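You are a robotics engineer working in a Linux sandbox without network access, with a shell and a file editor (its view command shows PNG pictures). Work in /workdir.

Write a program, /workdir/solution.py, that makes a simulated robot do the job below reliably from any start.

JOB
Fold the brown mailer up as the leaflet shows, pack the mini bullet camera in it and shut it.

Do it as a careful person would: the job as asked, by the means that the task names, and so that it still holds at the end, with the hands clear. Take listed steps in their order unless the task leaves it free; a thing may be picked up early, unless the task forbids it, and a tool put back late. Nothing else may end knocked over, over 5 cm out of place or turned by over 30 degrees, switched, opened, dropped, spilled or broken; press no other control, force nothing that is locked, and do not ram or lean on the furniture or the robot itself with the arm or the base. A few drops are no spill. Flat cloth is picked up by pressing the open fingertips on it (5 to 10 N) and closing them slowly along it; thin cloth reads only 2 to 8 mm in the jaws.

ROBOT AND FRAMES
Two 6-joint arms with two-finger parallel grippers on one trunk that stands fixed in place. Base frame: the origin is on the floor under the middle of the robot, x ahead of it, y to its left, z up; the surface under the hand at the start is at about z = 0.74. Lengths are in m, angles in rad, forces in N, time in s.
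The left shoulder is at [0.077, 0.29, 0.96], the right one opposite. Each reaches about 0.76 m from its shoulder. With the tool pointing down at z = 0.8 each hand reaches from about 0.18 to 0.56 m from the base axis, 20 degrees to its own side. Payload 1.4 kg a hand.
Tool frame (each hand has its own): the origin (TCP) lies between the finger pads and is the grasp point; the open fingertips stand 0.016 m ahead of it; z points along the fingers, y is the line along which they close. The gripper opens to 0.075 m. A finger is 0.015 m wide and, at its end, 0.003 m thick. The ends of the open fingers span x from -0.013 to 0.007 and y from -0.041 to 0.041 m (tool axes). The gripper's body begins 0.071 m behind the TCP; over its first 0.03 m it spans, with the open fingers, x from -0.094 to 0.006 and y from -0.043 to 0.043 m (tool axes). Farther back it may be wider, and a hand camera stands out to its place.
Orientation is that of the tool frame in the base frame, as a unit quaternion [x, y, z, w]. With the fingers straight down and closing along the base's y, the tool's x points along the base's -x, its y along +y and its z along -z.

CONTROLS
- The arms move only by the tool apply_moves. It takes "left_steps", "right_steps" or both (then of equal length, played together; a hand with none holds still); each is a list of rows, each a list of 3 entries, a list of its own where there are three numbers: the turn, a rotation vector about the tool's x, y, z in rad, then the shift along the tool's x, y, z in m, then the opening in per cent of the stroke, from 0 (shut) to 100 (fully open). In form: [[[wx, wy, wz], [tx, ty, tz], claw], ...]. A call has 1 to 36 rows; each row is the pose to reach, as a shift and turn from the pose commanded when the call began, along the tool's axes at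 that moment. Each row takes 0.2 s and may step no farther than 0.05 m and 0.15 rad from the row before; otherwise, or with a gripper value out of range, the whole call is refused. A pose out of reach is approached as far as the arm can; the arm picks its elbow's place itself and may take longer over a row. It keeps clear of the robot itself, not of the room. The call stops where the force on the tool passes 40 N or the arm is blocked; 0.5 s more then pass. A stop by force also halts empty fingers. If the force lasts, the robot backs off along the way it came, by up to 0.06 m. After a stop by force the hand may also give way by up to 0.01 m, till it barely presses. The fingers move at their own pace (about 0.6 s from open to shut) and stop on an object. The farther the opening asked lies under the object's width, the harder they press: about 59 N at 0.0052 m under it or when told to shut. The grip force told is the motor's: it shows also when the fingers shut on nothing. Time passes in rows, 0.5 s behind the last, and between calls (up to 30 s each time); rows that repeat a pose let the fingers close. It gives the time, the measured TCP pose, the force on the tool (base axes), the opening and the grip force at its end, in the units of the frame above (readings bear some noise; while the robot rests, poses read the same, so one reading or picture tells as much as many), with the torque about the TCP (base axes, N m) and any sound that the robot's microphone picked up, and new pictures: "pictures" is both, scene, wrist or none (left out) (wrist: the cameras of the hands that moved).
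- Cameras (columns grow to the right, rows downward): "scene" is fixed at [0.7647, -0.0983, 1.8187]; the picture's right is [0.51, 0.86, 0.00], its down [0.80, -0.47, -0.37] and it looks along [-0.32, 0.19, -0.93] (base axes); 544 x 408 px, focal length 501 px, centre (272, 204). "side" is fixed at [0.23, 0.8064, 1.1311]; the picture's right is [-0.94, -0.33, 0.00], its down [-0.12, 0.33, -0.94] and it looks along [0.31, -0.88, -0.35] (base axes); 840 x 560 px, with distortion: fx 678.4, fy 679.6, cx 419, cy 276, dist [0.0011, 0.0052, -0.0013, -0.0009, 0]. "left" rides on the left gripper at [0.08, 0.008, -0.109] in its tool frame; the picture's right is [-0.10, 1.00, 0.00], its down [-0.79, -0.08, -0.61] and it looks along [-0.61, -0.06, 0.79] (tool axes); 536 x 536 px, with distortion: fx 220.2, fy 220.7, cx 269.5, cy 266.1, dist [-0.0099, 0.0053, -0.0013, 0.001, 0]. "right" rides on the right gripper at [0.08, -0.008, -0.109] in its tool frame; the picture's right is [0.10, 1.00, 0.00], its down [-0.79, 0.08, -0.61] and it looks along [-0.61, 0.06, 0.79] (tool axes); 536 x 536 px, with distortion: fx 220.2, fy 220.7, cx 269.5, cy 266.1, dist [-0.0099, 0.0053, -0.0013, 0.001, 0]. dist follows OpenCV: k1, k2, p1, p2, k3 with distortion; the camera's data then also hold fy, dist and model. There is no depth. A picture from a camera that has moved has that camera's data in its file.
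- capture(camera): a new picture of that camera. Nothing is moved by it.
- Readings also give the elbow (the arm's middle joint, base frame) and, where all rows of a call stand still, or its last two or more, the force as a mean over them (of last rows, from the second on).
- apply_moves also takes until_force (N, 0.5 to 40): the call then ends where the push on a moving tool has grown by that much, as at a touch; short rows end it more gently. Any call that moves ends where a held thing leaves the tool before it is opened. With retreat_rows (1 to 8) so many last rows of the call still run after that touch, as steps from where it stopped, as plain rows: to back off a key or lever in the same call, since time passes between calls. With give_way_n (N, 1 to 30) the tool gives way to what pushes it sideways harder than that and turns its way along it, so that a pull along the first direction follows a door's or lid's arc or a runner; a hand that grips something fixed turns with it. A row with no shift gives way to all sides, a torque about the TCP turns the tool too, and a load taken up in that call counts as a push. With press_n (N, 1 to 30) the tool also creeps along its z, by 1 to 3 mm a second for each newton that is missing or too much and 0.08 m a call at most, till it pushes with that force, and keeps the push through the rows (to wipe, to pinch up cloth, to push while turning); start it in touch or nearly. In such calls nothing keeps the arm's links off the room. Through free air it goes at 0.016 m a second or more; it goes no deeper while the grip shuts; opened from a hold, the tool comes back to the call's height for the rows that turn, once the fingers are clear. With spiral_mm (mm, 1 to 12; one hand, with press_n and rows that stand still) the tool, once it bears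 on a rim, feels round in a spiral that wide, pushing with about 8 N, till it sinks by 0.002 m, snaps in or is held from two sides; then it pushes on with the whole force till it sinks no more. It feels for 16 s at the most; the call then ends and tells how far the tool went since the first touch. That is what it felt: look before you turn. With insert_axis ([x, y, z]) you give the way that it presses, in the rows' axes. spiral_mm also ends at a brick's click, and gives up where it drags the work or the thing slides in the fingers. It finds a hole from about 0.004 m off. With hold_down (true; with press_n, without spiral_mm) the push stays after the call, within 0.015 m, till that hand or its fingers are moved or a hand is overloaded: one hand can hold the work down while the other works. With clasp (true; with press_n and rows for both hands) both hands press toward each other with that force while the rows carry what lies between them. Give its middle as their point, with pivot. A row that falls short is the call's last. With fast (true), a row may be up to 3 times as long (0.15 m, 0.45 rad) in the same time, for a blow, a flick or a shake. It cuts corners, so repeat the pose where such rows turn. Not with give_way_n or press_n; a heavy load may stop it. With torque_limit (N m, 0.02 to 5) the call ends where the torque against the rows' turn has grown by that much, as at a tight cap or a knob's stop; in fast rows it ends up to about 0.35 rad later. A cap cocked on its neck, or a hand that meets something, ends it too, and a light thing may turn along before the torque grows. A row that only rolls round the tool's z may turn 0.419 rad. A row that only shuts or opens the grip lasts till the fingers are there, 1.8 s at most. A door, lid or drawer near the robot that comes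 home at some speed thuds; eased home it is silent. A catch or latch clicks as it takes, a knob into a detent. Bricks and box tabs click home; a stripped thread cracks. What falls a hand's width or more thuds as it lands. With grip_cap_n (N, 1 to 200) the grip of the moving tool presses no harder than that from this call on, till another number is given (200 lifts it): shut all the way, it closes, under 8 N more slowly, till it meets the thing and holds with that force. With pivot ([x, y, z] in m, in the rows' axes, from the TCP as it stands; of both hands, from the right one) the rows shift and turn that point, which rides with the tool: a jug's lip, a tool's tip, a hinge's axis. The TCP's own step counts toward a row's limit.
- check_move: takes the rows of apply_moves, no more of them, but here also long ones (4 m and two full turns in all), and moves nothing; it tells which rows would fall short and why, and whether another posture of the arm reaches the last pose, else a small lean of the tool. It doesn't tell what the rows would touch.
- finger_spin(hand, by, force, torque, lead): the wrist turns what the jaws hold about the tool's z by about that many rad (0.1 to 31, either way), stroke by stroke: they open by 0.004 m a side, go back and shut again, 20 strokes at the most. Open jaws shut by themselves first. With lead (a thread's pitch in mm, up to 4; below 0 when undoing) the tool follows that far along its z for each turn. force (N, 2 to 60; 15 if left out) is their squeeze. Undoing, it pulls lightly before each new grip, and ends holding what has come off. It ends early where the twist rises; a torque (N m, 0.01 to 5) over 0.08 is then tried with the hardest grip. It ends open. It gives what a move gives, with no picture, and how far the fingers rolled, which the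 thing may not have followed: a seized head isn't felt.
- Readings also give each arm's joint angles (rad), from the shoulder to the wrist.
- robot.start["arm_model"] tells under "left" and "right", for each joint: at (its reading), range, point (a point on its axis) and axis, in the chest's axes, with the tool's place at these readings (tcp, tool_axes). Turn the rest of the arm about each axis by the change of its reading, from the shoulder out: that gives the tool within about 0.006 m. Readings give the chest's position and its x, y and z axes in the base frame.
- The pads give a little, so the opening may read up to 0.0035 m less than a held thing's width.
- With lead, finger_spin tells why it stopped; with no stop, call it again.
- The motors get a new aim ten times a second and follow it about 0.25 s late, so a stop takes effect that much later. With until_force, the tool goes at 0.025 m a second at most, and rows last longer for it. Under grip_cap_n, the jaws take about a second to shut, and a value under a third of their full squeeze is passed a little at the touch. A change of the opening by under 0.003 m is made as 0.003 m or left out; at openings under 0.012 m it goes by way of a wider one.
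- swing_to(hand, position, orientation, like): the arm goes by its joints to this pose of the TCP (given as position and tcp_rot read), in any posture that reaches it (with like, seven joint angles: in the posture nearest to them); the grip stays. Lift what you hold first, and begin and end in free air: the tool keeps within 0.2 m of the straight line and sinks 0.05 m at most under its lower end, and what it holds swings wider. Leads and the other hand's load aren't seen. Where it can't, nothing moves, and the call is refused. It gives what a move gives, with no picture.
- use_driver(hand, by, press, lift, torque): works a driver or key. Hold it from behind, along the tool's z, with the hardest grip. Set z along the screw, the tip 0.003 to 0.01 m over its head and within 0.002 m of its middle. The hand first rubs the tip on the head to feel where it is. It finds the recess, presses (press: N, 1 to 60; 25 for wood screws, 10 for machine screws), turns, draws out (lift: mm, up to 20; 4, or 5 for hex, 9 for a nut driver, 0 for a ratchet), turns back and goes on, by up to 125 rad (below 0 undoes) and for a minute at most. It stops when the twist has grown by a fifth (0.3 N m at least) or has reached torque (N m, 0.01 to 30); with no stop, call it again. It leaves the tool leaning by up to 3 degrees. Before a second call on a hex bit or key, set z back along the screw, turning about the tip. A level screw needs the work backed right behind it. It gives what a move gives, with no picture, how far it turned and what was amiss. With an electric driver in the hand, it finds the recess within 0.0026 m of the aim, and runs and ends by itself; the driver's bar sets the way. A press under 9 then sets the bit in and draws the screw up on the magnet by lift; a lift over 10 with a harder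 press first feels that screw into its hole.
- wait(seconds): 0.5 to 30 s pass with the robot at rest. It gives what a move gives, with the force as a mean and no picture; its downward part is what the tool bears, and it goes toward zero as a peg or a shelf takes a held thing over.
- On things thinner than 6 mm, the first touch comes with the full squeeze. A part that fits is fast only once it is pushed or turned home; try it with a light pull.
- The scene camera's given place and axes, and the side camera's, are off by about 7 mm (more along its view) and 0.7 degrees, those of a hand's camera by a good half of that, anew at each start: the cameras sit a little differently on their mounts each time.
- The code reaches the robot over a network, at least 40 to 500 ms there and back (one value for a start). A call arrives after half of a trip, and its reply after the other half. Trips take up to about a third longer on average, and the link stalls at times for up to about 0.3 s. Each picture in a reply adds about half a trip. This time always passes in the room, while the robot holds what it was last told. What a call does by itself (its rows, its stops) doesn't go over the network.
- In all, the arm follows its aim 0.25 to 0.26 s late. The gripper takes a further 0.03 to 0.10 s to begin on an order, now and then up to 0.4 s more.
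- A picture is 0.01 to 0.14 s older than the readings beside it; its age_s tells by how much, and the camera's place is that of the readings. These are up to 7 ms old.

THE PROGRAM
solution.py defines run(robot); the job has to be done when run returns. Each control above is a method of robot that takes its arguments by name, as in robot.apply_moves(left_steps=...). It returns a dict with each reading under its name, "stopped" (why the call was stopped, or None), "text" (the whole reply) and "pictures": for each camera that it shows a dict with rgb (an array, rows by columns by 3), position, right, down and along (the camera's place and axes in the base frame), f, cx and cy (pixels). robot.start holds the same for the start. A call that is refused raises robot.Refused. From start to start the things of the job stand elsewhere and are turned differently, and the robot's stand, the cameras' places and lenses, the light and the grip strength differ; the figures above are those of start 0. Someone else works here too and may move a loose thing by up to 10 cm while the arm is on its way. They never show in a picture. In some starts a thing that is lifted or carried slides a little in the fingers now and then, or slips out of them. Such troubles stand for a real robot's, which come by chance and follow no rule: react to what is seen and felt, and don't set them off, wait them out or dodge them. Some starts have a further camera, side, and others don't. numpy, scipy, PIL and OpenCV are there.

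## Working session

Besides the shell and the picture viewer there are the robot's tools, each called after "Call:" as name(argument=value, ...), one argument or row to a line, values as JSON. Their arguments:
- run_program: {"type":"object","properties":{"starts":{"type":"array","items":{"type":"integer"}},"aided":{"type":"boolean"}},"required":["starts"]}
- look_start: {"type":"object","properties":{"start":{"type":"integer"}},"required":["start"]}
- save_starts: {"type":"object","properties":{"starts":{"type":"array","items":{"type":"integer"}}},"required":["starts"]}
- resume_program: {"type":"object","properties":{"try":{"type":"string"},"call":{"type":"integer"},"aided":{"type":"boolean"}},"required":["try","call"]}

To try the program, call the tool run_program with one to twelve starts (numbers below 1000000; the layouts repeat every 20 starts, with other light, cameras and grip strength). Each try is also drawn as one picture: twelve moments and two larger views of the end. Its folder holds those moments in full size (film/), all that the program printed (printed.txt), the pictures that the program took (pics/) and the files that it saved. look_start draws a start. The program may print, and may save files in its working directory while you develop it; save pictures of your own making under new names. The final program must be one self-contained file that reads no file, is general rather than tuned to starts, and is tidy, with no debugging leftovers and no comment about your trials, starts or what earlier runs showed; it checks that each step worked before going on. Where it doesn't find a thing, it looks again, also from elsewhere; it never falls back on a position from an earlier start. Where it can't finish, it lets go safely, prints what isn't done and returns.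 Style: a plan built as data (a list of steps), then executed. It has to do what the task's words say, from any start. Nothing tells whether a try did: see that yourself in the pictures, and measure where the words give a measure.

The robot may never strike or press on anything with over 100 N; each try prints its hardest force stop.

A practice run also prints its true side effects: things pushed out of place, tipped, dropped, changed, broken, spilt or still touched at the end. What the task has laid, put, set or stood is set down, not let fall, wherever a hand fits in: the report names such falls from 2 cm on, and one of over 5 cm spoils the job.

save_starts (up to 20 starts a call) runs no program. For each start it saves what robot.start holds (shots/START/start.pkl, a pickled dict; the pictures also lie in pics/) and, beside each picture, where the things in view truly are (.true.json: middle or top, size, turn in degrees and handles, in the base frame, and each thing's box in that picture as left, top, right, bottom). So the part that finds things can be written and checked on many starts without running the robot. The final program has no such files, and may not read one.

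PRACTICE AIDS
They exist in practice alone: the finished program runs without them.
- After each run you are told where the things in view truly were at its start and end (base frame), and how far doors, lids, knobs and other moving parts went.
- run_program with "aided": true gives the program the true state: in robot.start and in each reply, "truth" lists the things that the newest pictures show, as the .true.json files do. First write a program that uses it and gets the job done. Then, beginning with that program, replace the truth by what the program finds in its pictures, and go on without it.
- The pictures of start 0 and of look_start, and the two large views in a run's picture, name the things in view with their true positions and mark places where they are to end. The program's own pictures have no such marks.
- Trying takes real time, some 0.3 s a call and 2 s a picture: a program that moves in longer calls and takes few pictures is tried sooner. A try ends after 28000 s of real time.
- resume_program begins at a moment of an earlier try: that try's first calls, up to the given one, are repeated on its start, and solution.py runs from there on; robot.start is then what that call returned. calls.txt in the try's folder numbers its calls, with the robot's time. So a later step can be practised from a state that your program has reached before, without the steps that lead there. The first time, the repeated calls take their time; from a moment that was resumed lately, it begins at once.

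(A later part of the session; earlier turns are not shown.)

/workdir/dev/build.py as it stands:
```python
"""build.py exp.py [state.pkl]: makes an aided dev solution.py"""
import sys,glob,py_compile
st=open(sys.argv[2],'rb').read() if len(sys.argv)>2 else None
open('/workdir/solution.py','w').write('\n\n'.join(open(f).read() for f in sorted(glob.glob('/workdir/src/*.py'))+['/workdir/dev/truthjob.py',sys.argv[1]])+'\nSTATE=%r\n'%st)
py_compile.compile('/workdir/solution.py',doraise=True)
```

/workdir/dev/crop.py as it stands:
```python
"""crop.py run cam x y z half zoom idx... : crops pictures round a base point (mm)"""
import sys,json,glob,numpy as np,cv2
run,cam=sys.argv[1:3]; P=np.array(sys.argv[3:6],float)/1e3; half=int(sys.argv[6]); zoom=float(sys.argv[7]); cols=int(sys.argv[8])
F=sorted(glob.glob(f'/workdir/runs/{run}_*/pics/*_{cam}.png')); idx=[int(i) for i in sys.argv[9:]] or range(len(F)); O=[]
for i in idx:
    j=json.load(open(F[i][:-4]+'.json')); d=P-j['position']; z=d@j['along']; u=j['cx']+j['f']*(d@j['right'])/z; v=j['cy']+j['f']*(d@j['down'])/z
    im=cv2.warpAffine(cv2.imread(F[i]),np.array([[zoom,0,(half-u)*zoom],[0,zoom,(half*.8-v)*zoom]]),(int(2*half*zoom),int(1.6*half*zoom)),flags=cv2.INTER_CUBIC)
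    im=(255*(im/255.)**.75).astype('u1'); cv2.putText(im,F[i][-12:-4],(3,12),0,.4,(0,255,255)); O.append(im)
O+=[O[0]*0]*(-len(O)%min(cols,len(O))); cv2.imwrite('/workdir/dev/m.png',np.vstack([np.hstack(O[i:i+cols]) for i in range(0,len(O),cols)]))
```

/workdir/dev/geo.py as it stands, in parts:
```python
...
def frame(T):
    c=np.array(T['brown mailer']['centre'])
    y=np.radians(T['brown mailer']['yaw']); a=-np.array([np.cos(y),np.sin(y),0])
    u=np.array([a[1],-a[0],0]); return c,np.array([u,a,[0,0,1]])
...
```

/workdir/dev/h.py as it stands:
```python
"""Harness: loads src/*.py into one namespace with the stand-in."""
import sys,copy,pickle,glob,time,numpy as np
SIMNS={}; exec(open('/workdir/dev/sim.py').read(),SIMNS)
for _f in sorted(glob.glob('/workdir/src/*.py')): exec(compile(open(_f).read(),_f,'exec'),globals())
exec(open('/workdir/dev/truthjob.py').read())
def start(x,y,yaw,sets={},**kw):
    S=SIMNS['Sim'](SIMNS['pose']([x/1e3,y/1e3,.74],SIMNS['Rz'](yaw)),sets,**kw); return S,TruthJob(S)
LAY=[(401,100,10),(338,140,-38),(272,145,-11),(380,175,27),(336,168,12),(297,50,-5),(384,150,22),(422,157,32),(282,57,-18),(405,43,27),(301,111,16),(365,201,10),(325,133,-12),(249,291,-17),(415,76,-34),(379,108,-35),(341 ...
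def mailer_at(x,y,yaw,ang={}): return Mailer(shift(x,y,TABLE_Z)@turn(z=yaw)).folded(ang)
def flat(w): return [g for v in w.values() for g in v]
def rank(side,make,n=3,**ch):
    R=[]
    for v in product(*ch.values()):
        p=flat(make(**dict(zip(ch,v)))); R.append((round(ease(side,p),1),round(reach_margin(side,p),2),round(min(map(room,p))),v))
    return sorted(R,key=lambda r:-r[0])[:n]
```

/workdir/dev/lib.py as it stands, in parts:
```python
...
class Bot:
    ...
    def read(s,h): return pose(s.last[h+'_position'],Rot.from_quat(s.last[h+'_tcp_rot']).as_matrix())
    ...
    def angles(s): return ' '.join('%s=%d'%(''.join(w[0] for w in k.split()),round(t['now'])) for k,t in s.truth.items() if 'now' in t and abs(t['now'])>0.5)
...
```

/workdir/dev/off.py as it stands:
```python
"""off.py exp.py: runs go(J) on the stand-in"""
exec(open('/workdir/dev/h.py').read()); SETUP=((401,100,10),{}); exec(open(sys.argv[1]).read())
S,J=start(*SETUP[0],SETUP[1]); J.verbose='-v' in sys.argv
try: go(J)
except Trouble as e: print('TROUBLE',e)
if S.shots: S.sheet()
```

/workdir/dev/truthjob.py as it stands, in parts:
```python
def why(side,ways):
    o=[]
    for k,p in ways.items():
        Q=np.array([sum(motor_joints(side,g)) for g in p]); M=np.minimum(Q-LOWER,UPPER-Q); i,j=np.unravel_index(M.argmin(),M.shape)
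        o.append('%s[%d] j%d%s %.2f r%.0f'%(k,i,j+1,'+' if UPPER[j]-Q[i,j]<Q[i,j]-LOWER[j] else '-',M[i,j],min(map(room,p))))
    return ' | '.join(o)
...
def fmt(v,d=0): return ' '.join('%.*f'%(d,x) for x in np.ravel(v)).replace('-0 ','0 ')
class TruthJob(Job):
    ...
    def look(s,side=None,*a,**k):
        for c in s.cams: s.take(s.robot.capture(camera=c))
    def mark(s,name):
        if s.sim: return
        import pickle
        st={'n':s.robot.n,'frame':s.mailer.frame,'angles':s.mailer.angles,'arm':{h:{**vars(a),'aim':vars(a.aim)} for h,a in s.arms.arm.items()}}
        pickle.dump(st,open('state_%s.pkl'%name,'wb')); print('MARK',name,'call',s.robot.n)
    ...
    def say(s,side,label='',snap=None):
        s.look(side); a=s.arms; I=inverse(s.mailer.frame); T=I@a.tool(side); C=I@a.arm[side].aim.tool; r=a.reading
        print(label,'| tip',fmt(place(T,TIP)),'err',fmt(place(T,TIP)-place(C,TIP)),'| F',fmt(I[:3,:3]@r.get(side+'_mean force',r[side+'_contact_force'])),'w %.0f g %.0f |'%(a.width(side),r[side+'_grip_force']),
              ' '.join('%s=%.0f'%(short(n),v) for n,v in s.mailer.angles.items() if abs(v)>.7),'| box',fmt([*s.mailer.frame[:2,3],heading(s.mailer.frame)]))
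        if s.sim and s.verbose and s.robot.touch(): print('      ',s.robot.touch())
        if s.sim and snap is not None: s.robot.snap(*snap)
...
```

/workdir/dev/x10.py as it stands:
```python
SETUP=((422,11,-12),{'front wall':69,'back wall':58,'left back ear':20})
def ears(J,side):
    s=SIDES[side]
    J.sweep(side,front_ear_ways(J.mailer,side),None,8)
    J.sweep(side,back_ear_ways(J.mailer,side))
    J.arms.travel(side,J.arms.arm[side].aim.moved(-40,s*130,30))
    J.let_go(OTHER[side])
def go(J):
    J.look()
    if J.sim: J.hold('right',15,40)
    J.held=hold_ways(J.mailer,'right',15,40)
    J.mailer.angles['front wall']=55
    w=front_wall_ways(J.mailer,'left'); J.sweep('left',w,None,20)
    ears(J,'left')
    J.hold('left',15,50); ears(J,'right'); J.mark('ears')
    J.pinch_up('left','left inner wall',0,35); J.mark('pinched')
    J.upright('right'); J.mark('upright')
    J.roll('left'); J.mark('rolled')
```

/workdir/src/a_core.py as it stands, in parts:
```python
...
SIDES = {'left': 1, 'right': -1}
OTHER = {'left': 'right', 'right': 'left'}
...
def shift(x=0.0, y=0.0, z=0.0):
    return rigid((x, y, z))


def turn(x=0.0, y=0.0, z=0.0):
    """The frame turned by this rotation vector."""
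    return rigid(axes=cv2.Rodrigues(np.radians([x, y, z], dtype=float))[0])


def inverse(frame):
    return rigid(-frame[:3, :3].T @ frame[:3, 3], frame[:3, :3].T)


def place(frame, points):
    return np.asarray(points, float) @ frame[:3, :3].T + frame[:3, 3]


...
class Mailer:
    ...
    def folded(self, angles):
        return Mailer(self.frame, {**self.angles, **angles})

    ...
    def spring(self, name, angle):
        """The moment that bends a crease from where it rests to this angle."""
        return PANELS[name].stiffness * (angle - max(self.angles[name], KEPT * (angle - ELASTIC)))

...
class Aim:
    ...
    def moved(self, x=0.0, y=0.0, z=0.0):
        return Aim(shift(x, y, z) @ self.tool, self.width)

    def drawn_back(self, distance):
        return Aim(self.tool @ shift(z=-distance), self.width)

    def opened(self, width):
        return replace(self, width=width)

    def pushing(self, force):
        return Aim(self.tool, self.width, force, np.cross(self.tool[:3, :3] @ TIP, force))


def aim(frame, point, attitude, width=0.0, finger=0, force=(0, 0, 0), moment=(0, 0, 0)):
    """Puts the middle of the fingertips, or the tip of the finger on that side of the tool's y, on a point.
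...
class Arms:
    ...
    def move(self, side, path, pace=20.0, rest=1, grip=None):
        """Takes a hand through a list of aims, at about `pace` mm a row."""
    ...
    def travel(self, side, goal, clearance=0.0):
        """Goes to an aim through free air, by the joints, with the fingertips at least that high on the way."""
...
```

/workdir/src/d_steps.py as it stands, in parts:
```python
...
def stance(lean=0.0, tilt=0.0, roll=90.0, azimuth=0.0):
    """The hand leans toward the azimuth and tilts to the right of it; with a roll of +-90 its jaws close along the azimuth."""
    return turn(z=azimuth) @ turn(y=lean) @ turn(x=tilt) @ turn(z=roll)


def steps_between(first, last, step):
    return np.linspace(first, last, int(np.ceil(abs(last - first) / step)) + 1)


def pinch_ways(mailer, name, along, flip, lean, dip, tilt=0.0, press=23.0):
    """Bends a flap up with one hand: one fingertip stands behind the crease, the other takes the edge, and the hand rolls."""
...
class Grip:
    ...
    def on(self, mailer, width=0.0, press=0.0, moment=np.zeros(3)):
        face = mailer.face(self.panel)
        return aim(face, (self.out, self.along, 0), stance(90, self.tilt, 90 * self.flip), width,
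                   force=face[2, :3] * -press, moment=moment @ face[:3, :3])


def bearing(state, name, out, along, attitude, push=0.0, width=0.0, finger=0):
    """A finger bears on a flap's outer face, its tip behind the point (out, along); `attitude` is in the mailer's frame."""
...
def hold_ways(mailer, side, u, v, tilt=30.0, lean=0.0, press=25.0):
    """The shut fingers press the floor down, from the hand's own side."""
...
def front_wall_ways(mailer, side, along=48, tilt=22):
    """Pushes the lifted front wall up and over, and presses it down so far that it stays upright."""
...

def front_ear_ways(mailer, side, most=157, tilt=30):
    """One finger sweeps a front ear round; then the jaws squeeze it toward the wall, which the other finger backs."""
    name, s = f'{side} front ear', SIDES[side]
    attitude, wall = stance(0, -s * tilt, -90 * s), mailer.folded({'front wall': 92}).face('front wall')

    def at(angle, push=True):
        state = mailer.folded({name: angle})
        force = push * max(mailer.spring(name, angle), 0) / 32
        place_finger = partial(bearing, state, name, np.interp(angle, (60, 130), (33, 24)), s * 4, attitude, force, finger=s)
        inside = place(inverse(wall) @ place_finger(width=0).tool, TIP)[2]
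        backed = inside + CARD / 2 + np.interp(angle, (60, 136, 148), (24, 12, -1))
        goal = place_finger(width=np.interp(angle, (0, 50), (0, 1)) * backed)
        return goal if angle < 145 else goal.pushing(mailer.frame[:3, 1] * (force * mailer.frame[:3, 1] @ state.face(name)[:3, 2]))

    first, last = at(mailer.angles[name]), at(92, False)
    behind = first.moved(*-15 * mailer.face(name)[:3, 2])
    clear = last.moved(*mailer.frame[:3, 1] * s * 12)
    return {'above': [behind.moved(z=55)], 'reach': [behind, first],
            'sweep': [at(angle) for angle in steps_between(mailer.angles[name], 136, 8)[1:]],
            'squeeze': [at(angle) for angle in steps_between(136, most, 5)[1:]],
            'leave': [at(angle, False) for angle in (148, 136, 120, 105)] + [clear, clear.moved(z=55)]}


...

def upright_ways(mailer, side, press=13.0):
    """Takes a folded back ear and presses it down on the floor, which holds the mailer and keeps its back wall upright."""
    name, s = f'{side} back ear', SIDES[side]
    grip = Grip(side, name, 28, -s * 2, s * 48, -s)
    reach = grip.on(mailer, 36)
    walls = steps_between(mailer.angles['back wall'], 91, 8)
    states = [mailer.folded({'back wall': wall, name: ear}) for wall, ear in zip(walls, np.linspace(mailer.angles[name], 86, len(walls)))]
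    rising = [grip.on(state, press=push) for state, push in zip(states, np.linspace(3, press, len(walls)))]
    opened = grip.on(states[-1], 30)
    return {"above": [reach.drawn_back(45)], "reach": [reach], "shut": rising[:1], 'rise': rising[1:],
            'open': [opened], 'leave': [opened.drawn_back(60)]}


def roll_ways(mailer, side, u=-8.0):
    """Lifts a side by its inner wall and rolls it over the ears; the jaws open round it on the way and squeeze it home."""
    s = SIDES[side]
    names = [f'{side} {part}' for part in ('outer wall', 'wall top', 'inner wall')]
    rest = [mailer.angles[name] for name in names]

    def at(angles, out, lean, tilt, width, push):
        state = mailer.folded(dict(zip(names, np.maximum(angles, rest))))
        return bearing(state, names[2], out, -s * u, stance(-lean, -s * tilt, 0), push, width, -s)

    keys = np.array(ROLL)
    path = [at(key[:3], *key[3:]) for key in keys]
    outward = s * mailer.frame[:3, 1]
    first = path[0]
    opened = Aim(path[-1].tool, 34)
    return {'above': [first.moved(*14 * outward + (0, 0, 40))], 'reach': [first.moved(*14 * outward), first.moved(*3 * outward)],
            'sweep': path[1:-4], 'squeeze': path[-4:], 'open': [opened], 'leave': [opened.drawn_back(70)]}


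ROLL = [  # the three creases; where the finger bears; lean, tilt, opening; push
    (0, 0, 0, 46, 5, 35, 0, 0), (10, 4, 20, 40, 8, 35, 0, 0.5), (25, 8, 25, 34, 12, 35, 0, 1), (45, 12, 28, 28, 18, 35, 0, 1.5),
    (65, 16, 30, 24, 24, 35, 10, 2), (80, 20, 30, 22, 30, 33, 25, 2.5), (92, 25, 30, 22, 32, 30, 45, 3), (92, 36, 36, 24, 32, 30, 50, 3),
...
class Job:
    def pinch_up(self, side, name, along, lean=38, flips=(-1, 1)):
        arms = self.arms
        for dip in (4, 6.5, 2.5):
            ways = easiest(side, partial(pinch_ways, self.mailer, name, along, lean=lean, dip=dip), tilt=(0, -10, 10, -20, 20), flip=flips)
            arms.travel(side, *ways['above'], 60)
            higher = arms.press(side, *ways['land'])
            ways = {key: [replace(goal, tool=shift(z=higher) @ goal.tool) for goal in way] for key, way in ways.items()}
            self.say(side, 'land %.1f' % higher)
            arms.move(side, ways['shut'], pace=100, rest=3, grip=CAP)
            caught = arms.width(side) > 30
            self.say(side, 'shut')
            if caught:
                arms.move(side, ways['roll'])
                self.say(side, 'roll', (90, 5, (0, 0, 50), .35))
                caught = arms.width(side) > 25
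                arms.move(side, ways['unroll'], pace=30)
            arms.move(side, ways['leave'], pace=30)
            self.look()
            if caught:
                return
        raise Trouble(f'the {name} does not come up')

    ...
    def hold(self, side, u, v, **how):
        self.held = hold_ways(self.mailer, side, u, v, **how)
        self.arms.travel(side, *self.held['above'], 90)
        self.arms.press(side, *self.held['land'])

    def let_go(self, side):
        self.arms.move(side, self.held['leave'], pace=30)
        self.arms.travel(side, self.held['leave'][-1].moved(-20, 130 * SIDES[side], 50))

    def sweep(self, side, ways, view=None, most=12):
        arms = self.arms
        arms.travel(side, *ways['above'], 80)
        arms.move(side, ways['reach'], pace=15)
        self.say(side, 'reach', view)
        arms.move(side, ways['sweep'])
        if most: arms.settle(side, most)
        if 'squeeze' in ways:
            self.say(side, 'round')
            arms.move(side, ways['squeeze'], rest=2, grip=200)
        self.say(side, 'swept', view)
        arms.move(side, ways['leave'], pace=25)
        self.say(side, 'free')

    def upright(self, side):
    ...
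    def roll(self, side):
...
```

```bash
cd /workdir; python - <<'E'
s=open('src/d_steps.py').read()
s=s.replace("def pinch_up(self, side, name, along, lean=38, flips=(-1, 1)):","def pinch_up(self, side, name, along, lean=38, flips=(-1, 1), tilts=(0, -10, 10, -20, 20)):").replace("tilt=(0, -10, 10, -20, 20), flip=flips)","tilt=tilts, flip=flips)")
open('src/d_steps.py','w').write(s)
E
cat > /tmp/a.py <<'E'
exec(open('/workdir/dev/h.py').read())
m=mailer_at(422,11,-12)
for flip in(1,-1):
    w=pinch_ways(m,'left inner wall',0,flip,35,4,-12); print(flip,why('left',w)); print(fmt(place(inverse(m.frame)@w['land'][0].tool,(80,0,-109))))
E
python /tmp/a.py; sed -i "s/'left inner wall',0,35)/'left inner wall',0,33,(-1,),(-12,))/" dev/x10.py;  python dev/build.py dev/x10.py runs/031_start0/state_front.pkl
```

```text
1 above[0] j6- -1.03 r83 | land[0] j6- -1.04 r63 | shut[0] j6- -1.03 r63 | roll[0] j6- -1.03 r51 | unroll[0] j6- -0.94 r64 | leave[0] j6- -1.01 r69
54 192 139
-1 above[0] j4+ 1.01 r100 | land[0] j4+ 1.04 r80 | shut[0] j4+ 1.03 r81 | roll[20] j4+ 0.84 r65 | unroll[0] j4+ 0.95 r81 | leave[1] j4+ 0.85 r86
-106 190 105
```

Call:
resume_program(
  try="031_start0",
  call=101,
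  aided=true,
)

```text
start 0: the program ran to its end; ended at 302 s after 130 calls; force stops 0; side effects: mailer right back ear is still touched; picture: runs/034_start0/film.png
truly, at the start (base frame, m): brown mailer middle [0.401, 0.1, 0.741], turned -80.0 degrees; mini bullet camera middle [0.537, -0.235, 0.761], turned 145.0 degrees; brown mailer inside top [0.405, 0.101, 0.743], turned -80.0 degrees; brown mailer front wall middle [0.319, 0.086, 0.741], turned to 0.0 degrees (shut 90.0, open 0.0); brown mailer left front ear middle [0.301, 0.199, 0.741], turned to -0.0 degrees (shut 90.0, open 0.0); brown mailer left outer wall middle [0.38, 0.221, 0.741], turned to -0.0 degrees (shut 90.0, open 0.0); brown mailer right front ear middle [0.339, -0.025, 0.741], turned to -0.0 degrees (shut 90.0, open 0.0); brown mailer left wall top middle [0.375, 0.253, 0.741], turned to 0.0 degrees (shut 90.0, open 0.0); brown mailer back wall middle [0.483, 0.114, 0.741], turned to -0.0 degrees (shut 90.0, open 0.0); brown mailer left inner wall middle [0.369, 0.284, 0.741], turned to 0.0 degrees (shut 90.0, open 0.0); brown mailer right outer wall middle [0.421, -0.02, 0.741], turned to -0.0 degrees (shut 90.0, open 0.0); brown mailer left back ear middle [0.462, 0.226, 0.741], turned to 0.0 degrees (shut 90.0, open 0.0); brown mailer right wall top middle [0.427, -0.052, 0.741], turned to 0.0 degrees (shut 90.0, open 0.0); brown mailer right back ear middle [0.5, 0.002, 0.741], turned to 0.0 degrees (shut 90.0, open 0.0); brown mailer right inner wall middle [0.432, -0.084, 0.741], turned to 0.0 degrees (shut 90.0, open 0.0); brown mailer lid middle [0.563, 0.128, 0.741], turned to -0.0 degrees (shut 90.0, open 0.0)
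truly, at the end (base frame, m): brown mailer middle [0.435, 0.008, 0.742], turned -101.0 degrees; mini bullet camera middle [0.537, -0.235, 0.761], turned 145.0 degrees; brown mailer inside top [0.439, 0.007, 0.743], turned -101.0 degrees; brown mailer right back ear middle [0.446, -0.089, 0.769], turned to 84.5 degrees (shut 90.0, open 0.0); brown mailer right outer wall middle [0.411, -0.112, 0.742], turned to 0.1 degrees (shut 90.0, open 0.0); brown mailer right front ear middle [0.36, -0.093, 0.769], turned to 2.8 degrees (shut 90.0, open 0.0); brown mailer right wall top middle [0.405, -0.144, 0.742], turned to 1.1 degrees (shut 90.0, open 0.0); brown mailer left front ear middle [0.405, 0.13, 0.769], turned to 2.6 degrees (shut 90.0, open 0.0); brown mailer right lid wing middle [0.466, -0.104, 0.853], turned to 0.2 degrees (shut 90.0, open 0.0); brown mailer right inner wall middle [0.398, -0.175, 0.742], turned to 0.2 degrees (shut 90.0, open 0.0); brown mailer back wall middle [0.488, -0.003, 0.771], turned to 91.2 degrees (shut 90.0, open 0.0); brown mailer left back ear middle [0.483, 0.094, 0.769], turned to 80.7 degrees (shut 90.0, open 0.0); brown mailer front wall middle [0.381, 0.019, 0.77], turned to 87.5 degrees (shut 90.0, open 0.0); brown mailer left lid wing middle [0.51, 0.098, 0.853], turned to -7.9 degrees (shut 90.0, open 0.0); brown mailer left outer wall middle [0.46, 0.128, 0.742], turned to -0.0 degrees (shut 90.0, open 0.0); brown mailer lid middle [0.487, -0.003, 0.852], turned to -0.8 degrees (shut 90.0, open 0.0)
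truly, parts that move: brown mailer front wall turns from 90 (shut) to 0 (open) degrees: 0 at the start, 0 to 151 on the way, 87.5 at the end; brown mailer left front ear turns from 90 (shut) to 0 (open) degrees: -0 at the start, -44.4 to 3.1 on the way, 2.6 at the end; brown mailer left outer wall turns from 90 (shut) to 0 (open) degrees: -0 at the start, -0.1 to 0.5 on the way, -0 at the end; brown mailer right front ear turns from 90 (shut) to 0 (open) degrees: -0 at the start, -44.4 to 6.7 on the way, 2.8 at the end; brown mailer left wall top turns from 90 (shut) to 0 (open) degrees: 0 at the start, 0 to 1.3 on the way, 0.4 at the end; brown mailer back wall turns from 90 (shut) to 0 (open) degrees: -0 at the start, -0 to 91.2 on the way, 91.2 at the end; brown mailer left inner wall turns from 90 (shut) to 0 (open) degrees: 0 at the start, 0 to 3.1 on the way, 3.1 at the end; brown mailer right outer wall turns from 90 (shut) to 0 (open) degrees: -0 at the start, -0 to 0.4 on the way, 0.1 at the end
7 -106 94 err -2 2 3 | F 0 1 -2 w 47 g 0 | fw=88 bw=54 l=-1 lfe=3 lbe=81 lwt=1 llw=-8 rfe=3 rwt=1 | box 428 10 -12
reach | tip 77 -128 0 err -3 -2 -6 | F 2 0 -2 w 0 g 42 | fw=88 bw=54 l=-1 lfe=3 lbe=81 lwt=1 llw=-8 rfe=3 rbe=2 rwt=1 | box 428 10 -12
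swept | tip 52 -60 31 err -1 -1 -0 | F -1 -1 2 w 0 g 42 | fw=88 bw=52 l=-1 lfe=3 lbe=81 lwt=1 llw=-8 rfe=3 rbe=148 rwt=1 | box 428 10 -12
free | tip 15 -147 83 err -1 0 -1 | F 2 1 -1 w 0 g 42 | fw=88 bw=52 l=-1 lfe=3 lbe=81 lwt=1 llw=-8 rfe=3 rbe=84 rwt=1 | box 428 10 -12
MARK ears call 183
land -4.6 | tip -2 186 -4 err -2 4 0 | F 1 -1 22 w 75 g 0 | fw=88 bw=52 l=-1 lfe=3 lbe=81 lwt=1 llw=-8 rfe=3 rbe=84 rwt=1 | box 428 10 -12
shut | tip -1 179 -3 err -2 4 0 | F 0 0 22 w 65 g 14 | fw=88 bw=52 l=-1 lfe=3 lbe=81 lwt=1 llw=-8 rfe=3 rbe=84 rwt=1 | box 428 13 -12
roll | tip -3 164 11 err -3 -9 -6 | F -6 2 18 w 41 g 0 | fw=88 bw=58 l=-1 lfe=3 lbe=88 liw=3 llw=-8 rfe=3 rbe=84 rwt=1 | box 434 8 -10
MARK pinched call 199
above[0] j4+ 0.71 r145 | reach[0] j4+ 0.83 r124 | shut[0] j4+ 0.82 r124 | rise[3] j3+ 0.90 r43 | open[0] j3+ 0.94 r43 | leave[0] j3+ 0.87 r48
shut | tip 45 -94 40 err -1 -2 -3 | F 1 1 5 w 2 g 59 | fw=88 bw=59 l=-1 lfe=3 lbe=81 liw=3 llw=-8 rfe=3 rbe=83 rwt=1 | box 435 8 -11
upright | tip 20 -95 28 err -6 -3 -5 | F 1 1 10 w 2 g 59 | fw=88 bw=91 l=-1 lfe=3 lbe=81 liw=3 llw=-8 rfe=3 rbe=84 rwt=1 | box 437 9 -12
MARK upright call 207
above[0] j4+ 0.50 r92 | reach[0] j4+ 0.60 r52 | sweep[0] j4+ 0.70 r71 | squeeze[0] j3+ 1.00 r65 | open[0] j3+ 1.04 r65 | leave[0] j3+ 0.95 r67
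roll | tip -6 140 75 err -3 -6 -0 | F 1 1 -0 w 0 g 19 | fw=88 bw=91 l=-1 lfe=3 lbe=81 liw=3 llw=-8 rfe=3 rbe=84 rwt=1 | box 435 8 -11
roll | tip -9 89 62 err -10 -4 -10 | F 2 1 -1 w 45 g 0 | fw=88 bw=91 l=-1 lfe=3 lbe=81 liw=3 llw=-8 rfe=3 rbe=84 rwt=1 | box 435 8 -11
roll | tip -7 83 40 err -5 4 -9 | F 2 1 -2 w 38 g 0 | fw=88 bw=91 l=-1 lfe=3 lbe=81 liw=3 llw=-8 rfe=3 rbe=84 rwt=1 | box 435 8 -11
roll | tip -4 82 35 err 0 1 1 | F -2 0 0 w 26 g 0 | fw=88 bw=91 l=-1 lfe=3 lbe=81 liw=3 llw=-8 rfe=3 rbe=84 rwt=1 | box 435 8 -11
roll | tip -4 91 26 err 1 -1 0 | F -2 0 1 w 10 g 0 | fw=88 bw=91 l=-1 lfe=3 lbe=81 liw=3 llw=-8 rfe=3 rbe=84 rwt=1 | box 435 8 -11
squeezed | tip -4 91 26 err 1 0 0 | F -1 1 1 w 0 g 30 | fw=88 bw=91 l=-1 lfe=3 lbe=81 liw=3 llw=-8 rfe=3 rbe=84 rwt=1 | box 435 8 -11
free | tip -41 88 83 err 1 -1 -2 | F 2 -1 -1 w 34 g 0 | fw=88 bw=91 l=-1 lfe=3 lbe=81 liw=3 llw=-8 rfe=3 rbe=84 rwt=1 | box 435 8 -11
MARK rolled call 231
```

```bash
cd /workdir; head -16 runs/034_start0/printed.txt | cut -c1-200; ls runs/034_start0/pics | head -40 | tr '\n' ' '; python dev/crop.py 034 side 400 90 790 120 1.6 3 2 3 4 5 6 7
```

```text
reach | tip -93 47 27 err -3 -1 -2 | F -2 1 0 w 0 g 0 | fw=69 bw=58 l=-1 lfe=-1 lbe=20 lwt=1 llw=-8 rfe=-1 | box 422 11 -12
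swept | tip -14 47 23 err 4 -1 2 | F -5 3 20 w 0 g 0 | fw=151 bw=58 l=-1 lfe=-44 lbe=20 lwt=1 llw=-8 rfe=-44 | box 422 11 -12
free | tip -77 48 86 err -2 0 -1 | F 0 0 -2 w 0 g 0 | fw=88 bw=58 l=-1 lfe=-22 lbe=20 lwt=1 llw=-8 rfe=-22 | box 422 11 -12
reach | tip -80 116 34 err -1 -1 0 | F -2 0 0 w 0 g 0 | fw=88 bw=58 l=-1 lfe=-22 lbe=20 lwt=1 llw=-8 rfe=-22 | box 422 11 -12
round | tip -57 74 35 err -4 -2 -1 | F -2 0 0 w 32 g 0 | fw=110 bw=58 l=-1 lfe=3 lbe=20 lwt=1 llw=-8 rfe=-22 | box 424 11 -12
swept | tip -55 66 35 err -5 -3 -1 | F 1 1 -1 w 10 g 0 | fw=100 bw=58 l=-1 lfe=3 lbe=20 lwt=1 llw=-8 rfe=-22 | box 424 11 -12
free | tip -55 104 91 err -1 -3 0 | F 0 -1 -1 w 47 g 0 | fw=88 bw=59 l=-1 lfe=3 lbe=20 lwt=1 llw=-8 rfe=-22 | box 425 11 -13
reach | tip 61 128 12 err -2 0 -6 | F 4 1 -2 w 0 g 45 | fw=88 bw=59 l=-1 lfe=3 lbe=24 lwt=1 llw=-8 rfe=-22 | box 425 11 -13
swept | tip 47 60 30 err -2 0 -2 | F 2 0 -0 w 0 g 45 | fw=88 bw=54 l=-1 lfe=3 lbe=139 lwt=1 llw=-8 rfe=-22 | box 425 11 -13
free | tip 12 146 83 err 0 -1 1 | F 2 0 -0 w 0 g 45 | fw=88 bw=54 l=-1 lfe=3 lbe=81 lwt=1 llw=-8 rfe=-22 | box 425 11 -13
reach | tip -79 -117 32 err 0 -1 -2 | F -2 -1 1 w 0 g 44 | fw=88 bw=54 l=-1 lfe=3 lbe=81 lwt=1 llw=-8 rfe=-22 | box 425 11 -13
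round | tip -55 -77 35 err -3 0 -1 | F -2 0 -1 w 31 g 0 | fw=117 bw=54 l=-1 lfe=3 lbe=81 lwt=1 llw=-8 rfe=3 rwt=1 | box 426 11 -13
swept | tip -56 -69 35 err -7 1 -0 | F -3 -3 1 w 10 g 0 | fw=104 bw=54 l=-1 lfe=3 lbe=81 lwt=1 llw=-8 rfe=3 rwt=1 | box 426 11 -13
free | tip -57 -106 94 err -2 2 3 | F 0 1 -2 w 47 g 0 | fw=88 bw=54 l=-1 lfe=3 lbe=81 lwt=1 llw=-8 rfe=3 rwt=1 | box 428 10 -12
reach | tip 77 -128 0 err -3 -2 -6 | F 2 0 -2 w 0 g 42 | fw=88 bw=54 l=-1 lfe=3 lbe=81 lwt=1 llw=-8 rfe=3 rbe=2 rwt=1 | box 428 10 -12
swept | tip 52 -60 31 err -1 -1 -0 | F -1 -1 2 w 0 g 42 | fw=88 bw=52 l=-1 lfe=3 lbe=81 lwt=1 llw=-8 rfe=3 rbe=148 rwt=1 | box 428 10 -12
128_scene.json 128_scene.png 129_scene.json 129_scene.png 130_side.json 130_side.png 133_scene.json 133_scene.png 134_side.json 134_side.png 140_scene.json 140_scene.png 141_side.json 141_side.png 143_scene.json 143_scene.png 144_side.json 144_side.png 147_scene.json 147_scene.png 148_side.json 148_side.png 153_scene.json 153_scene.png 154_side.json 154_side.png 156_scene.json 156_scene.png 157_side.json 157_side.png 159_scene.json 159_scene.png 160_side.json 160_side.png 163_scene.json 163_scene.png 164_side.json 164_side.png 169_scene.json 169_scene.png 
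```

View /workdir/dev/m.png

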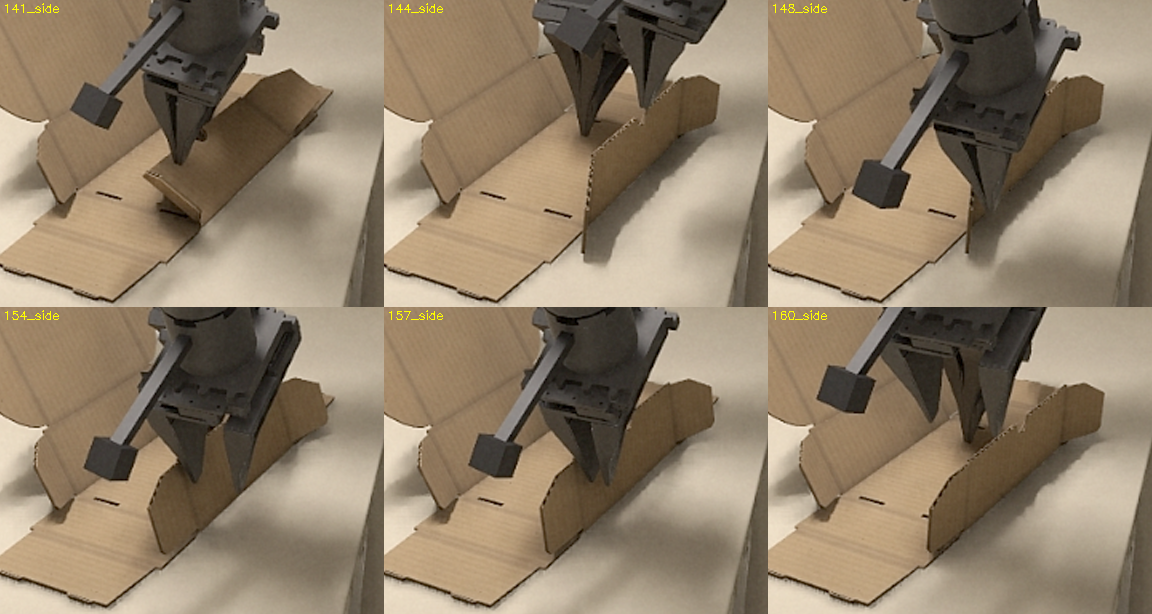

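```bash
cd /workdir; ls runs/034_start0/pics/*_side.png | wc -l; python dev/crop.py 034 side 455 180 770 130 1.5 3 18 19 20 21 22 23
```

```text
31
```

View /workdir/dev/m.png

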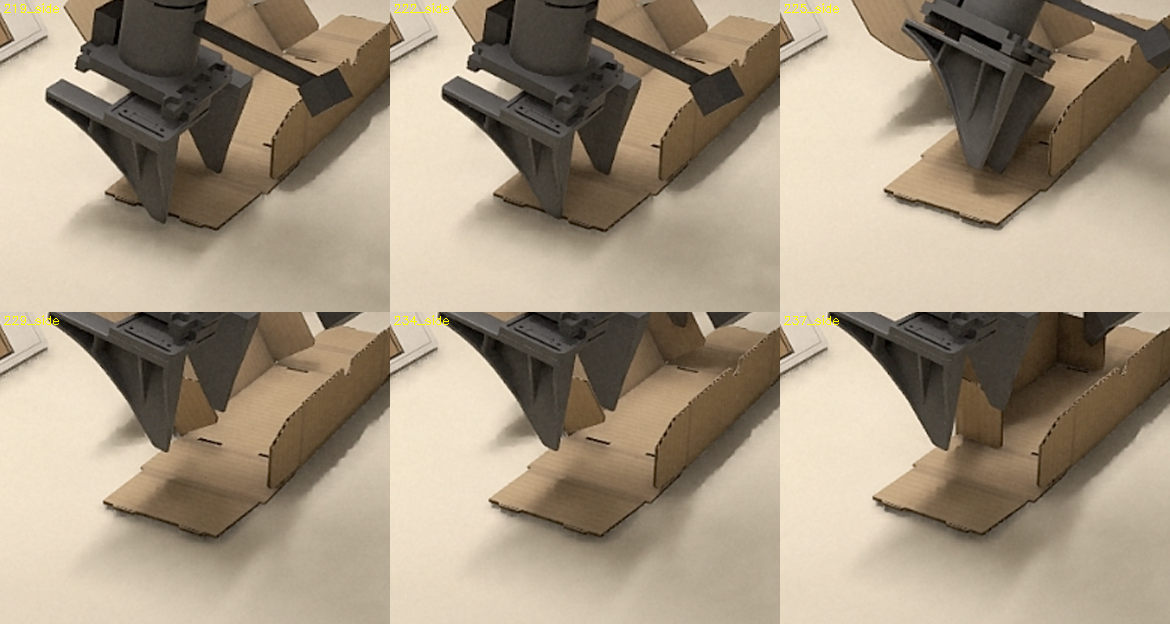

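```bash
cd /workdir
python - <<'E'
s=open('src/d_steps.py').read()
a=s.index('def front_ear_ways'); b=s.index('def upright_ways')
s=s[:a]+'''def nudge_ways(mailer, side, angle):
    """Pushes the front wall to an angle near its own, from the inside or from the outside."""
    s = SIDES[side]
    inward = 1 if angle > mailer.angles['front wall'] else -1

    def at(wall, clear=0.0):
        face = mailer.folded({'front wall': wall}).face('front wall')
        u, _, z = place(inverse(mailer.frame) @ face, (52, 0, 0))
        return aim(mailer.frame, (u - inward * (6 + clear), s * 45, z - 10), stance(-8, -s * 22, -90 * s))

    first = at(mailer.angles['front wall'], 14)
    return {'above': [first.moved(z=45)], 'reach': [first], 'sweep': [at(angle).pushing(mailer.frame[:3, 0] * inward)],
            'leave': [first, first.moved(z=45)]}


EAR_STANCE = {'back': ((-12, -28, -28), (42, 36, 5)), 'front': ((-25, -8, 2), (40, 30, 8))}


def ear_ways(mailer, side, wall, most=157):
    """Sweeps an ear round to the inner face of its wall, pushing low so that the wall stays where it is."""
    name, s, back = f'{side} {wall} ear', SIDES[side], 1 if wall == 'back' else -1

    def at(angle, push=True):
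        force = push * max(mailer.spring(name, angle), 0) / 30
        lean, tilt = (np.interp(angle, (0, 60, 150), keys) for keys in EAR_STANCE[wall])
        height = np.interp(angle, (40, 110), (8 if wall == 'back' else -4, -7))
        return bearing(mailer.folded({name: angle}), name, 36, -s * back * height, stance(lean, -s * tilt, 0), force)

    first, last = at(mailer.angles[name]), at(75, False)
    behind = first.moved(*-15 * mailer.face(name)[:3, 2])
    clear = last.moved(*mailer.frame[:3, 1] * s * 12)
    return {'above': [behind.drawn_back(70)], 'reach': [behind, first],
            'sweep': [at(angle) for angle in steps_between(mailer.angles[name], most, 10)[1:]],
            'leave': [at(angle, False) for angle in (135, 115, 95)] + [clear, clear.drawn_back(60)]}


def tipped(mailer, side, angle):
    """The mailer, tipped about the edge of its floor on that side."""
    s = SIDES[side]
    return Mailer(mailer.frame @ shift(y=s * 93) @ turn(x=-s * angle) @ shift(y=-s * 93), mailer.angles)


'''+s[b:]
s=s.replace("""            'open': [opened], 'leave': [opened.drawn_back(60)]}


def roll_ways""","""            'tip': [grip.on(tipped(states[-1], side, 9), press=8)], 'level': rising[-1:],
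            'open': [opened], 'leave': [opened.drawn_back(60)]}


def roll_ways""")
s=s.replace("""    return {'above': [first.moved(*14 * outward + (0, 0, 40))], 'reach': [first.moved(*14 * outward), first.moved(*3 * outward)],
            'sweep': path[1:-4]""","""    return {'above': [first.moved(*40 * outward + (0, 0, 40))], 'reach': [first.moved(*40 * outward), first],
            'sweep': path[1:-4]""")
s=s.replace("(0, 0, 0, 46, 5, 35, 0, 0), (10, 4, 20, 40, 8, 35, 0, 0.5), (25, 8, 25, 34, 12, 35, 0, 1),","(10, 5, 5, 34, 5, 42, 0, 0), (25, 12, 14, 32, 12, 38, 0, 1),")
s=s.replace("""        arms.move(side, ways['reach'], pace=15)
        for part in (ways['sweep'][:3], ways['sweep'][3:6], ways['sweep'][6:],""","""        arms.move(OTHER[side], self.held['tip'], pace=10)
        arms.move(side, ways['reach'], pace=15)
        self.say(side, 'under', view)
        arms.move(OTHER[side], self.held['level'], pace=10)
        self.say(side, 'level', view)
        for part in (ways['sweep'][:2], ways['sweep'][2:5], ways['sweep'][5:],""")
open('src/d_steps.py','w').write(s)
E
cat > dev/x10.py <<'E'
SETUP=((422,11,-12),{'front wall':69,'back wall':58,'left back ear':20})
def ears(J,side):
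    s=SIDES[side]
    for w in('front','back'): J.sweep(side,ear_ways(J.mailer,side,w))
def park(J,side):
    J.arms.travel(side,J.arms.arm[side].aim.moved(-40,SIDES[side]*130,30))
    J.let_go(OTHER[side])
def go(J):
    J.look()
    if J.sim: J.hold('right',15,40)
    J.held=hold_ways(J.mailer,'right',15,40)
    J.mailer.angles['front wall']=55
    J.sweep('left',front_wall_ways(J.mailer,'left'),None,24)
    J.sweep('left',nudge_ways(J.mailer,'left',64),None,0)
    ears(J,'left'); park(J,'left')
    J.hold('left',15,50); ears(J,'right'); J.sweep('right',nudge_ways(J.mailer,'right',98),None,0); park(J,'right'); J.mark('ears')
    J.upright('right'); J.mark('upright')
    J.roll('left'); J.mark('rolled')
E
python dev/off.py dev/x10.py | cut -c1-200 | grep -v reach ; python dev/build.py dev/x10.py runs/031_start0/state_front.pkl
```

```text
swept | tip -21 46 19 err -2 -2 -3 | F -7 0 19 w -3 g 35 | fw=159 bw=55 l=-1 lfe=-90 lbe=20 rfe=-90 | box 423 10 -12
free | tip -75 47 89 err 1 0 1 | F 0 1 -3 w -3 g 36 | fw=91 bw=55 l=-1 lfe=-29 lbe=20 rfe=-29 | box 423 10 -12
swept | tip -58 47 41 err 13 2 2 | F 10 -1 -3 w -3 g 35 | fw=79 bw=55 l=-1 lfe=-29 lbe=20 rfe=-29 | box 423 10 -12
free | tip -32 45 91 err 2 0 3 | F -1 -1 -2 w -3 g 36 | fw=82 bw=55 l=-1 lfe=-29 lbe=20 rfe=-29 | box 423 10 -12
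swept | tip -35 59 26 err -2 -3 -1 | F 1 3 -0 w -3 g 35 | fw=81 bw=55 l=-1 lfe=157 lbe=20 rfe=-29 | box 421 9 -12
free | tip -26 146 85 err 1 0 1 | F -1 -1 -3 w -3 g 36 | fw=82 bw=55 l=-1 lfe=90 lbe=20 rfe=-29 | box 421 9 -12
swept | tip 51 54 31 err 0 -5 1 | F 2 1 5 w -3 g 35 | fw=82 bw=41 l=-2 lfe=90 lbe=151 rfe=-29 | box 421 9 -12
free | tip 20 148 91 err 0 0 0 | F 7 0 -1 w -3 g 36 | fw=82 bw=42 l=-2 lfe=90 lbe=85 rfe=-29 | box 421 9 -12
   !! HIT right cam/platform
   !! HIT right cam/platform
swept | tip -35 -66 25 err -3 -2 -2 | F 2 -4 1 w -3 g 35 | fw=81 bw=42 l=-2 lfe=90 lbe=85 rfe=151 | box 419 12 -13
free | tip -23 -147 84 err 1 0 1 | F 3 3 -2 w -3 g 36 | fw=81 bw=42 l=-2 lfe=90 lbe=85 rfe=86 | box 419 12 -13
swept | tip 57 -56 29 err -1 3 -0 | F 1 0 6 w -3 g 35 | fw=81 bw=39 l=-2 lfe=90 lbe=85 rfe=86 rbe=154 | box 420 13 -13
free | tip 29 -148 92 err 0 0 -0 | F 5 4 -2 w -3 g 36 | fw=81 bw=42 l=-2 lfe=90 lbe=85 rfe=86 rbe=87 | box 420 13 -13
swept | tip -58 -45 43 err -5 0 0 | F -7 -5 2 w -3 g 35 | fw=89 bw=42 l=-2 lfe=90 lbe=85 rfe=86 rbe=87 | box 420 13 -13
free | tip -82 -44 90 err 0 1 2 | F 1 -1 -3 w -3 g 36 | fw=85 bw=42 l=-2 lfe=90 lbe=85 rfe=86 rbe=87 | box 420 13 -13
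shut | tip 59 -91 39 err 1 1 -4 | F 2 1 4 w 2 g 59 | fw=85 bw=42 l=-2 lfe=90 lbe=85 rfe=86 rbe=87 | box 420 13 -13
upright | tip 29 -93 28 err -2 -2 -4 | F 4 4 9 w 2 g 59 | fw=85 bw=92 lfe=90 lbe=85 rfe=86 rbe=83 | box 419 13 -16
under | tip -13 195 8 err 0 -1 0 | F 10 6 -2 w -3 g 36 | fw=85 bw=91 lfe=90 lbe=85 low=-1 rfe=86 rbe=82 row=9 | box 419 12 -17
level | tip -14 195 8 err 1 -1 -0 | F 9 5 -2 w -3 g 35 | fw=85 bw=92 lfe=90 lbe=85 low=7 lwt=8 liw=7 rfe=86 rbe=82 | box 420 12 -18
roll | tip -14 143 78 err 1 -2 3 | F 7 5 -0 w -2 g 30 | fw=85 bw=92 lfe=90 lbe=88 low=45 lwt=22 liw=16 rfe=86 rbe=82 | box 420 12 -18
roll | tip -14 90 72 err -5 0 0 | F 5 4 3 w 45 g 1 | fw=85 bw=92 lfe=90 lbe=89 low=74 lwt=47 liw=38 llw=-1 rfe=86 rbe=80 | box 421 14 -19
roll | tip -13 83 51 err -1 6 2 | F 4 3 2 w 38 g 3 | fw=85 bw=92 lfe=88 lbe=89 low=82 lwt=59 liw=59 rfe=86 rbe=80 | box 422 13 -20
roll | tip -11 84 44 err 6 6 10 | F -5 3 8 w 26 g 4 | fw=85 bw=92 lfe=89 lbe=89 low=87 lwt=66 liw=76 rfe=86 rbe=79 | box 423 13 -21
roll | tip -11 91 41 err 9 4 15 | F -9 5 10 w 12 g 24 | fw=86 bw=92 lfe=90 lbe=89 low=90 lwt=70 liw=110 rfe=86 rbe=79 | box 423 13 -21
squeezed | tip -11 91 41 err 9 3 15 | F -8 5 10 w 11 g 30 | fw=87 bw=92 lfe=90 lbe=90 low=91 lwt=71 liw=110 rfe=86 rbe=79 | box 424 13 -21
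   !! HIT right body/right lid wing
free | tip -48 84 85 err 0 2 0 | F 6 0 -2 w 34 g 0 | fw=85 bw=92 l=-2 lfe=88 lbe=88 low=45 lwt=34 liw=59 rfe=86 rbe=78 rlw=-2 | box 415 16 -21
```

```bash
cd /workdir; sed -i "s/pushing(mailer.frame\[:3, 0\] \* inward)/pushing(mailer.frame[:3, 0] * 3 * inward)/; s/'front': ((-25, -8, 2)/'front': ((-10, -4, 2)/; s/def upright_ways(mailer, side, press=13.0)/def upright_ways(mailer, side, press=20.0)/" src/d_steps.py; python dev/off.py dev/x10.py | cut -c1-200 | grep -v reach | awk 'NR==4||NR>12'; python dev/build.py dev/x10.py runs/031_start0/state_front.pkl
```

```text
free | tip -31 46 91 err 1 0 3 | F -1 -1 -2 w -3 g 36 | fw=81 bw=55 l=-1 lfe=-28 lbe=20 rfe=-29 | box 422 10 -12
swept | tip 57 -56 30 err -1 3 -0 | F 1 0 6 w -3 g 35 | fw=81 bw=39 l=-2 lfe=88 lbe=85 rfe=86 rbe=154 | box 419 12 -13
free | tip 29 -147 92 err 0 0 -0 | F 5 4 -2 w -3 g 36 | fw=81 bw=42 l=-2 lfe=88 lbe=85 rfe=86 rbe=87 | box 419 12 -13
swept | tip -56 -44 44 err -2 1 1 | F -7 -5 3 w -3 g 35 | fw=92 bw=42 l=-2 lfe=88 lbe=85 rfe=86 rbe=87 | box 420 12 -12
free | tip -83 -43 90 err 1 1 2 | F 1 -1 -3 w -3 g 36 | fw=87 bw=42 l=-2 lfe=88 lbe=85 rfe=86 rbe=87 | box 420 12 -12
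shut | tip 59 -91 39 err 1 1 -4 | F 2 1 4 w 2 g 59 | fw=87 bw=42 l=-2 lfe=88 lbe=85 rfe=86 rbe=87 | box 420 13 -13
upright | tip 28 -92 29 err 0 0 -4 | F 6 6 15 w 2 g 59 | fw=87 bw=92 lfe=88 lbe=85 low=-1 rfe=86 rbe=85 | box 419 13 -14
under | tip -32 193 8 err 0 -1 0 | F 8 5 -2 w -3 g 36 | fw=87 bw=91 lfe=88 lbe=85 low=-1 rfe=86 rbe=80 row=9 | box 425 11 -19
level | tip -31 192 8 err 1 0 -0 | F 8 5 -2 w -3 g 35 | fw=87 bw=92 lfe=88 lbe=85 low=6 lwt=9 liw=8 rfe=86 rbe=80 | box 425 12 -19
roll | tip -25 141 78 err -1 -1 3 | F 6 5 0 w -2 g 30 | fw=87 bw=92 lfe=88 lbe=88 low=46 lwt=23 liw=17 rfe=86 rbe=80 | box 422 13 -19
roll | tip -17 90 68 err -7 -1 -4 | F 5 3 1 w 45 g 0 | fw=87 bw=92 l=-2 lfe=89 lbe=89 low=86 lwt=43 liw=32 llw=-3 rfe=86 rbe=80 | box 420 14 -18
roll | tip -15 80 51 err -3 4 2 | F 4 3 3 w 38 g 2 | fw=87 bw=92 lfe=89 lbe=89 low=86 lwt=61 liw=53 rfe=86 rbe=80 | box 421 14 -19
roll | tip -13 84 43 err 3 6 9 | F -9 4 8 w 26 g 5 | fw=87 bw=92 lfe=89 lbe=89 low=87 lwt=68 liw=75 rfe=86 rbe=80 | box 421 14 -19
roll | tip -12 91 39 err 5 3 13 | F -9 6 10 w 12 g 24 | fw=87 bw=92 lfe=90 lbe=90 low=91 lwt=73 liw=108 rfe=86 rbe=80 | box 421 14 -19
squeezed | tip -12 91 39 err 5 3 13 | F -9 6 10 w 11 g 30 | fw=88 bw=92 lfe=90 lbe=90 low=91 lwt=73 liw=107 rfe=86 rbe=80 | box 421 14 -18
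free | tip -47 87 85 err 0 2 0 | F 6 -1 -2 w 34 g 0 | fw=87 bw=92 lfe=88 lbe=88 low=46 lwt=36 liw=58 rfe=86 rbe=82 | box 417 13 -16
```

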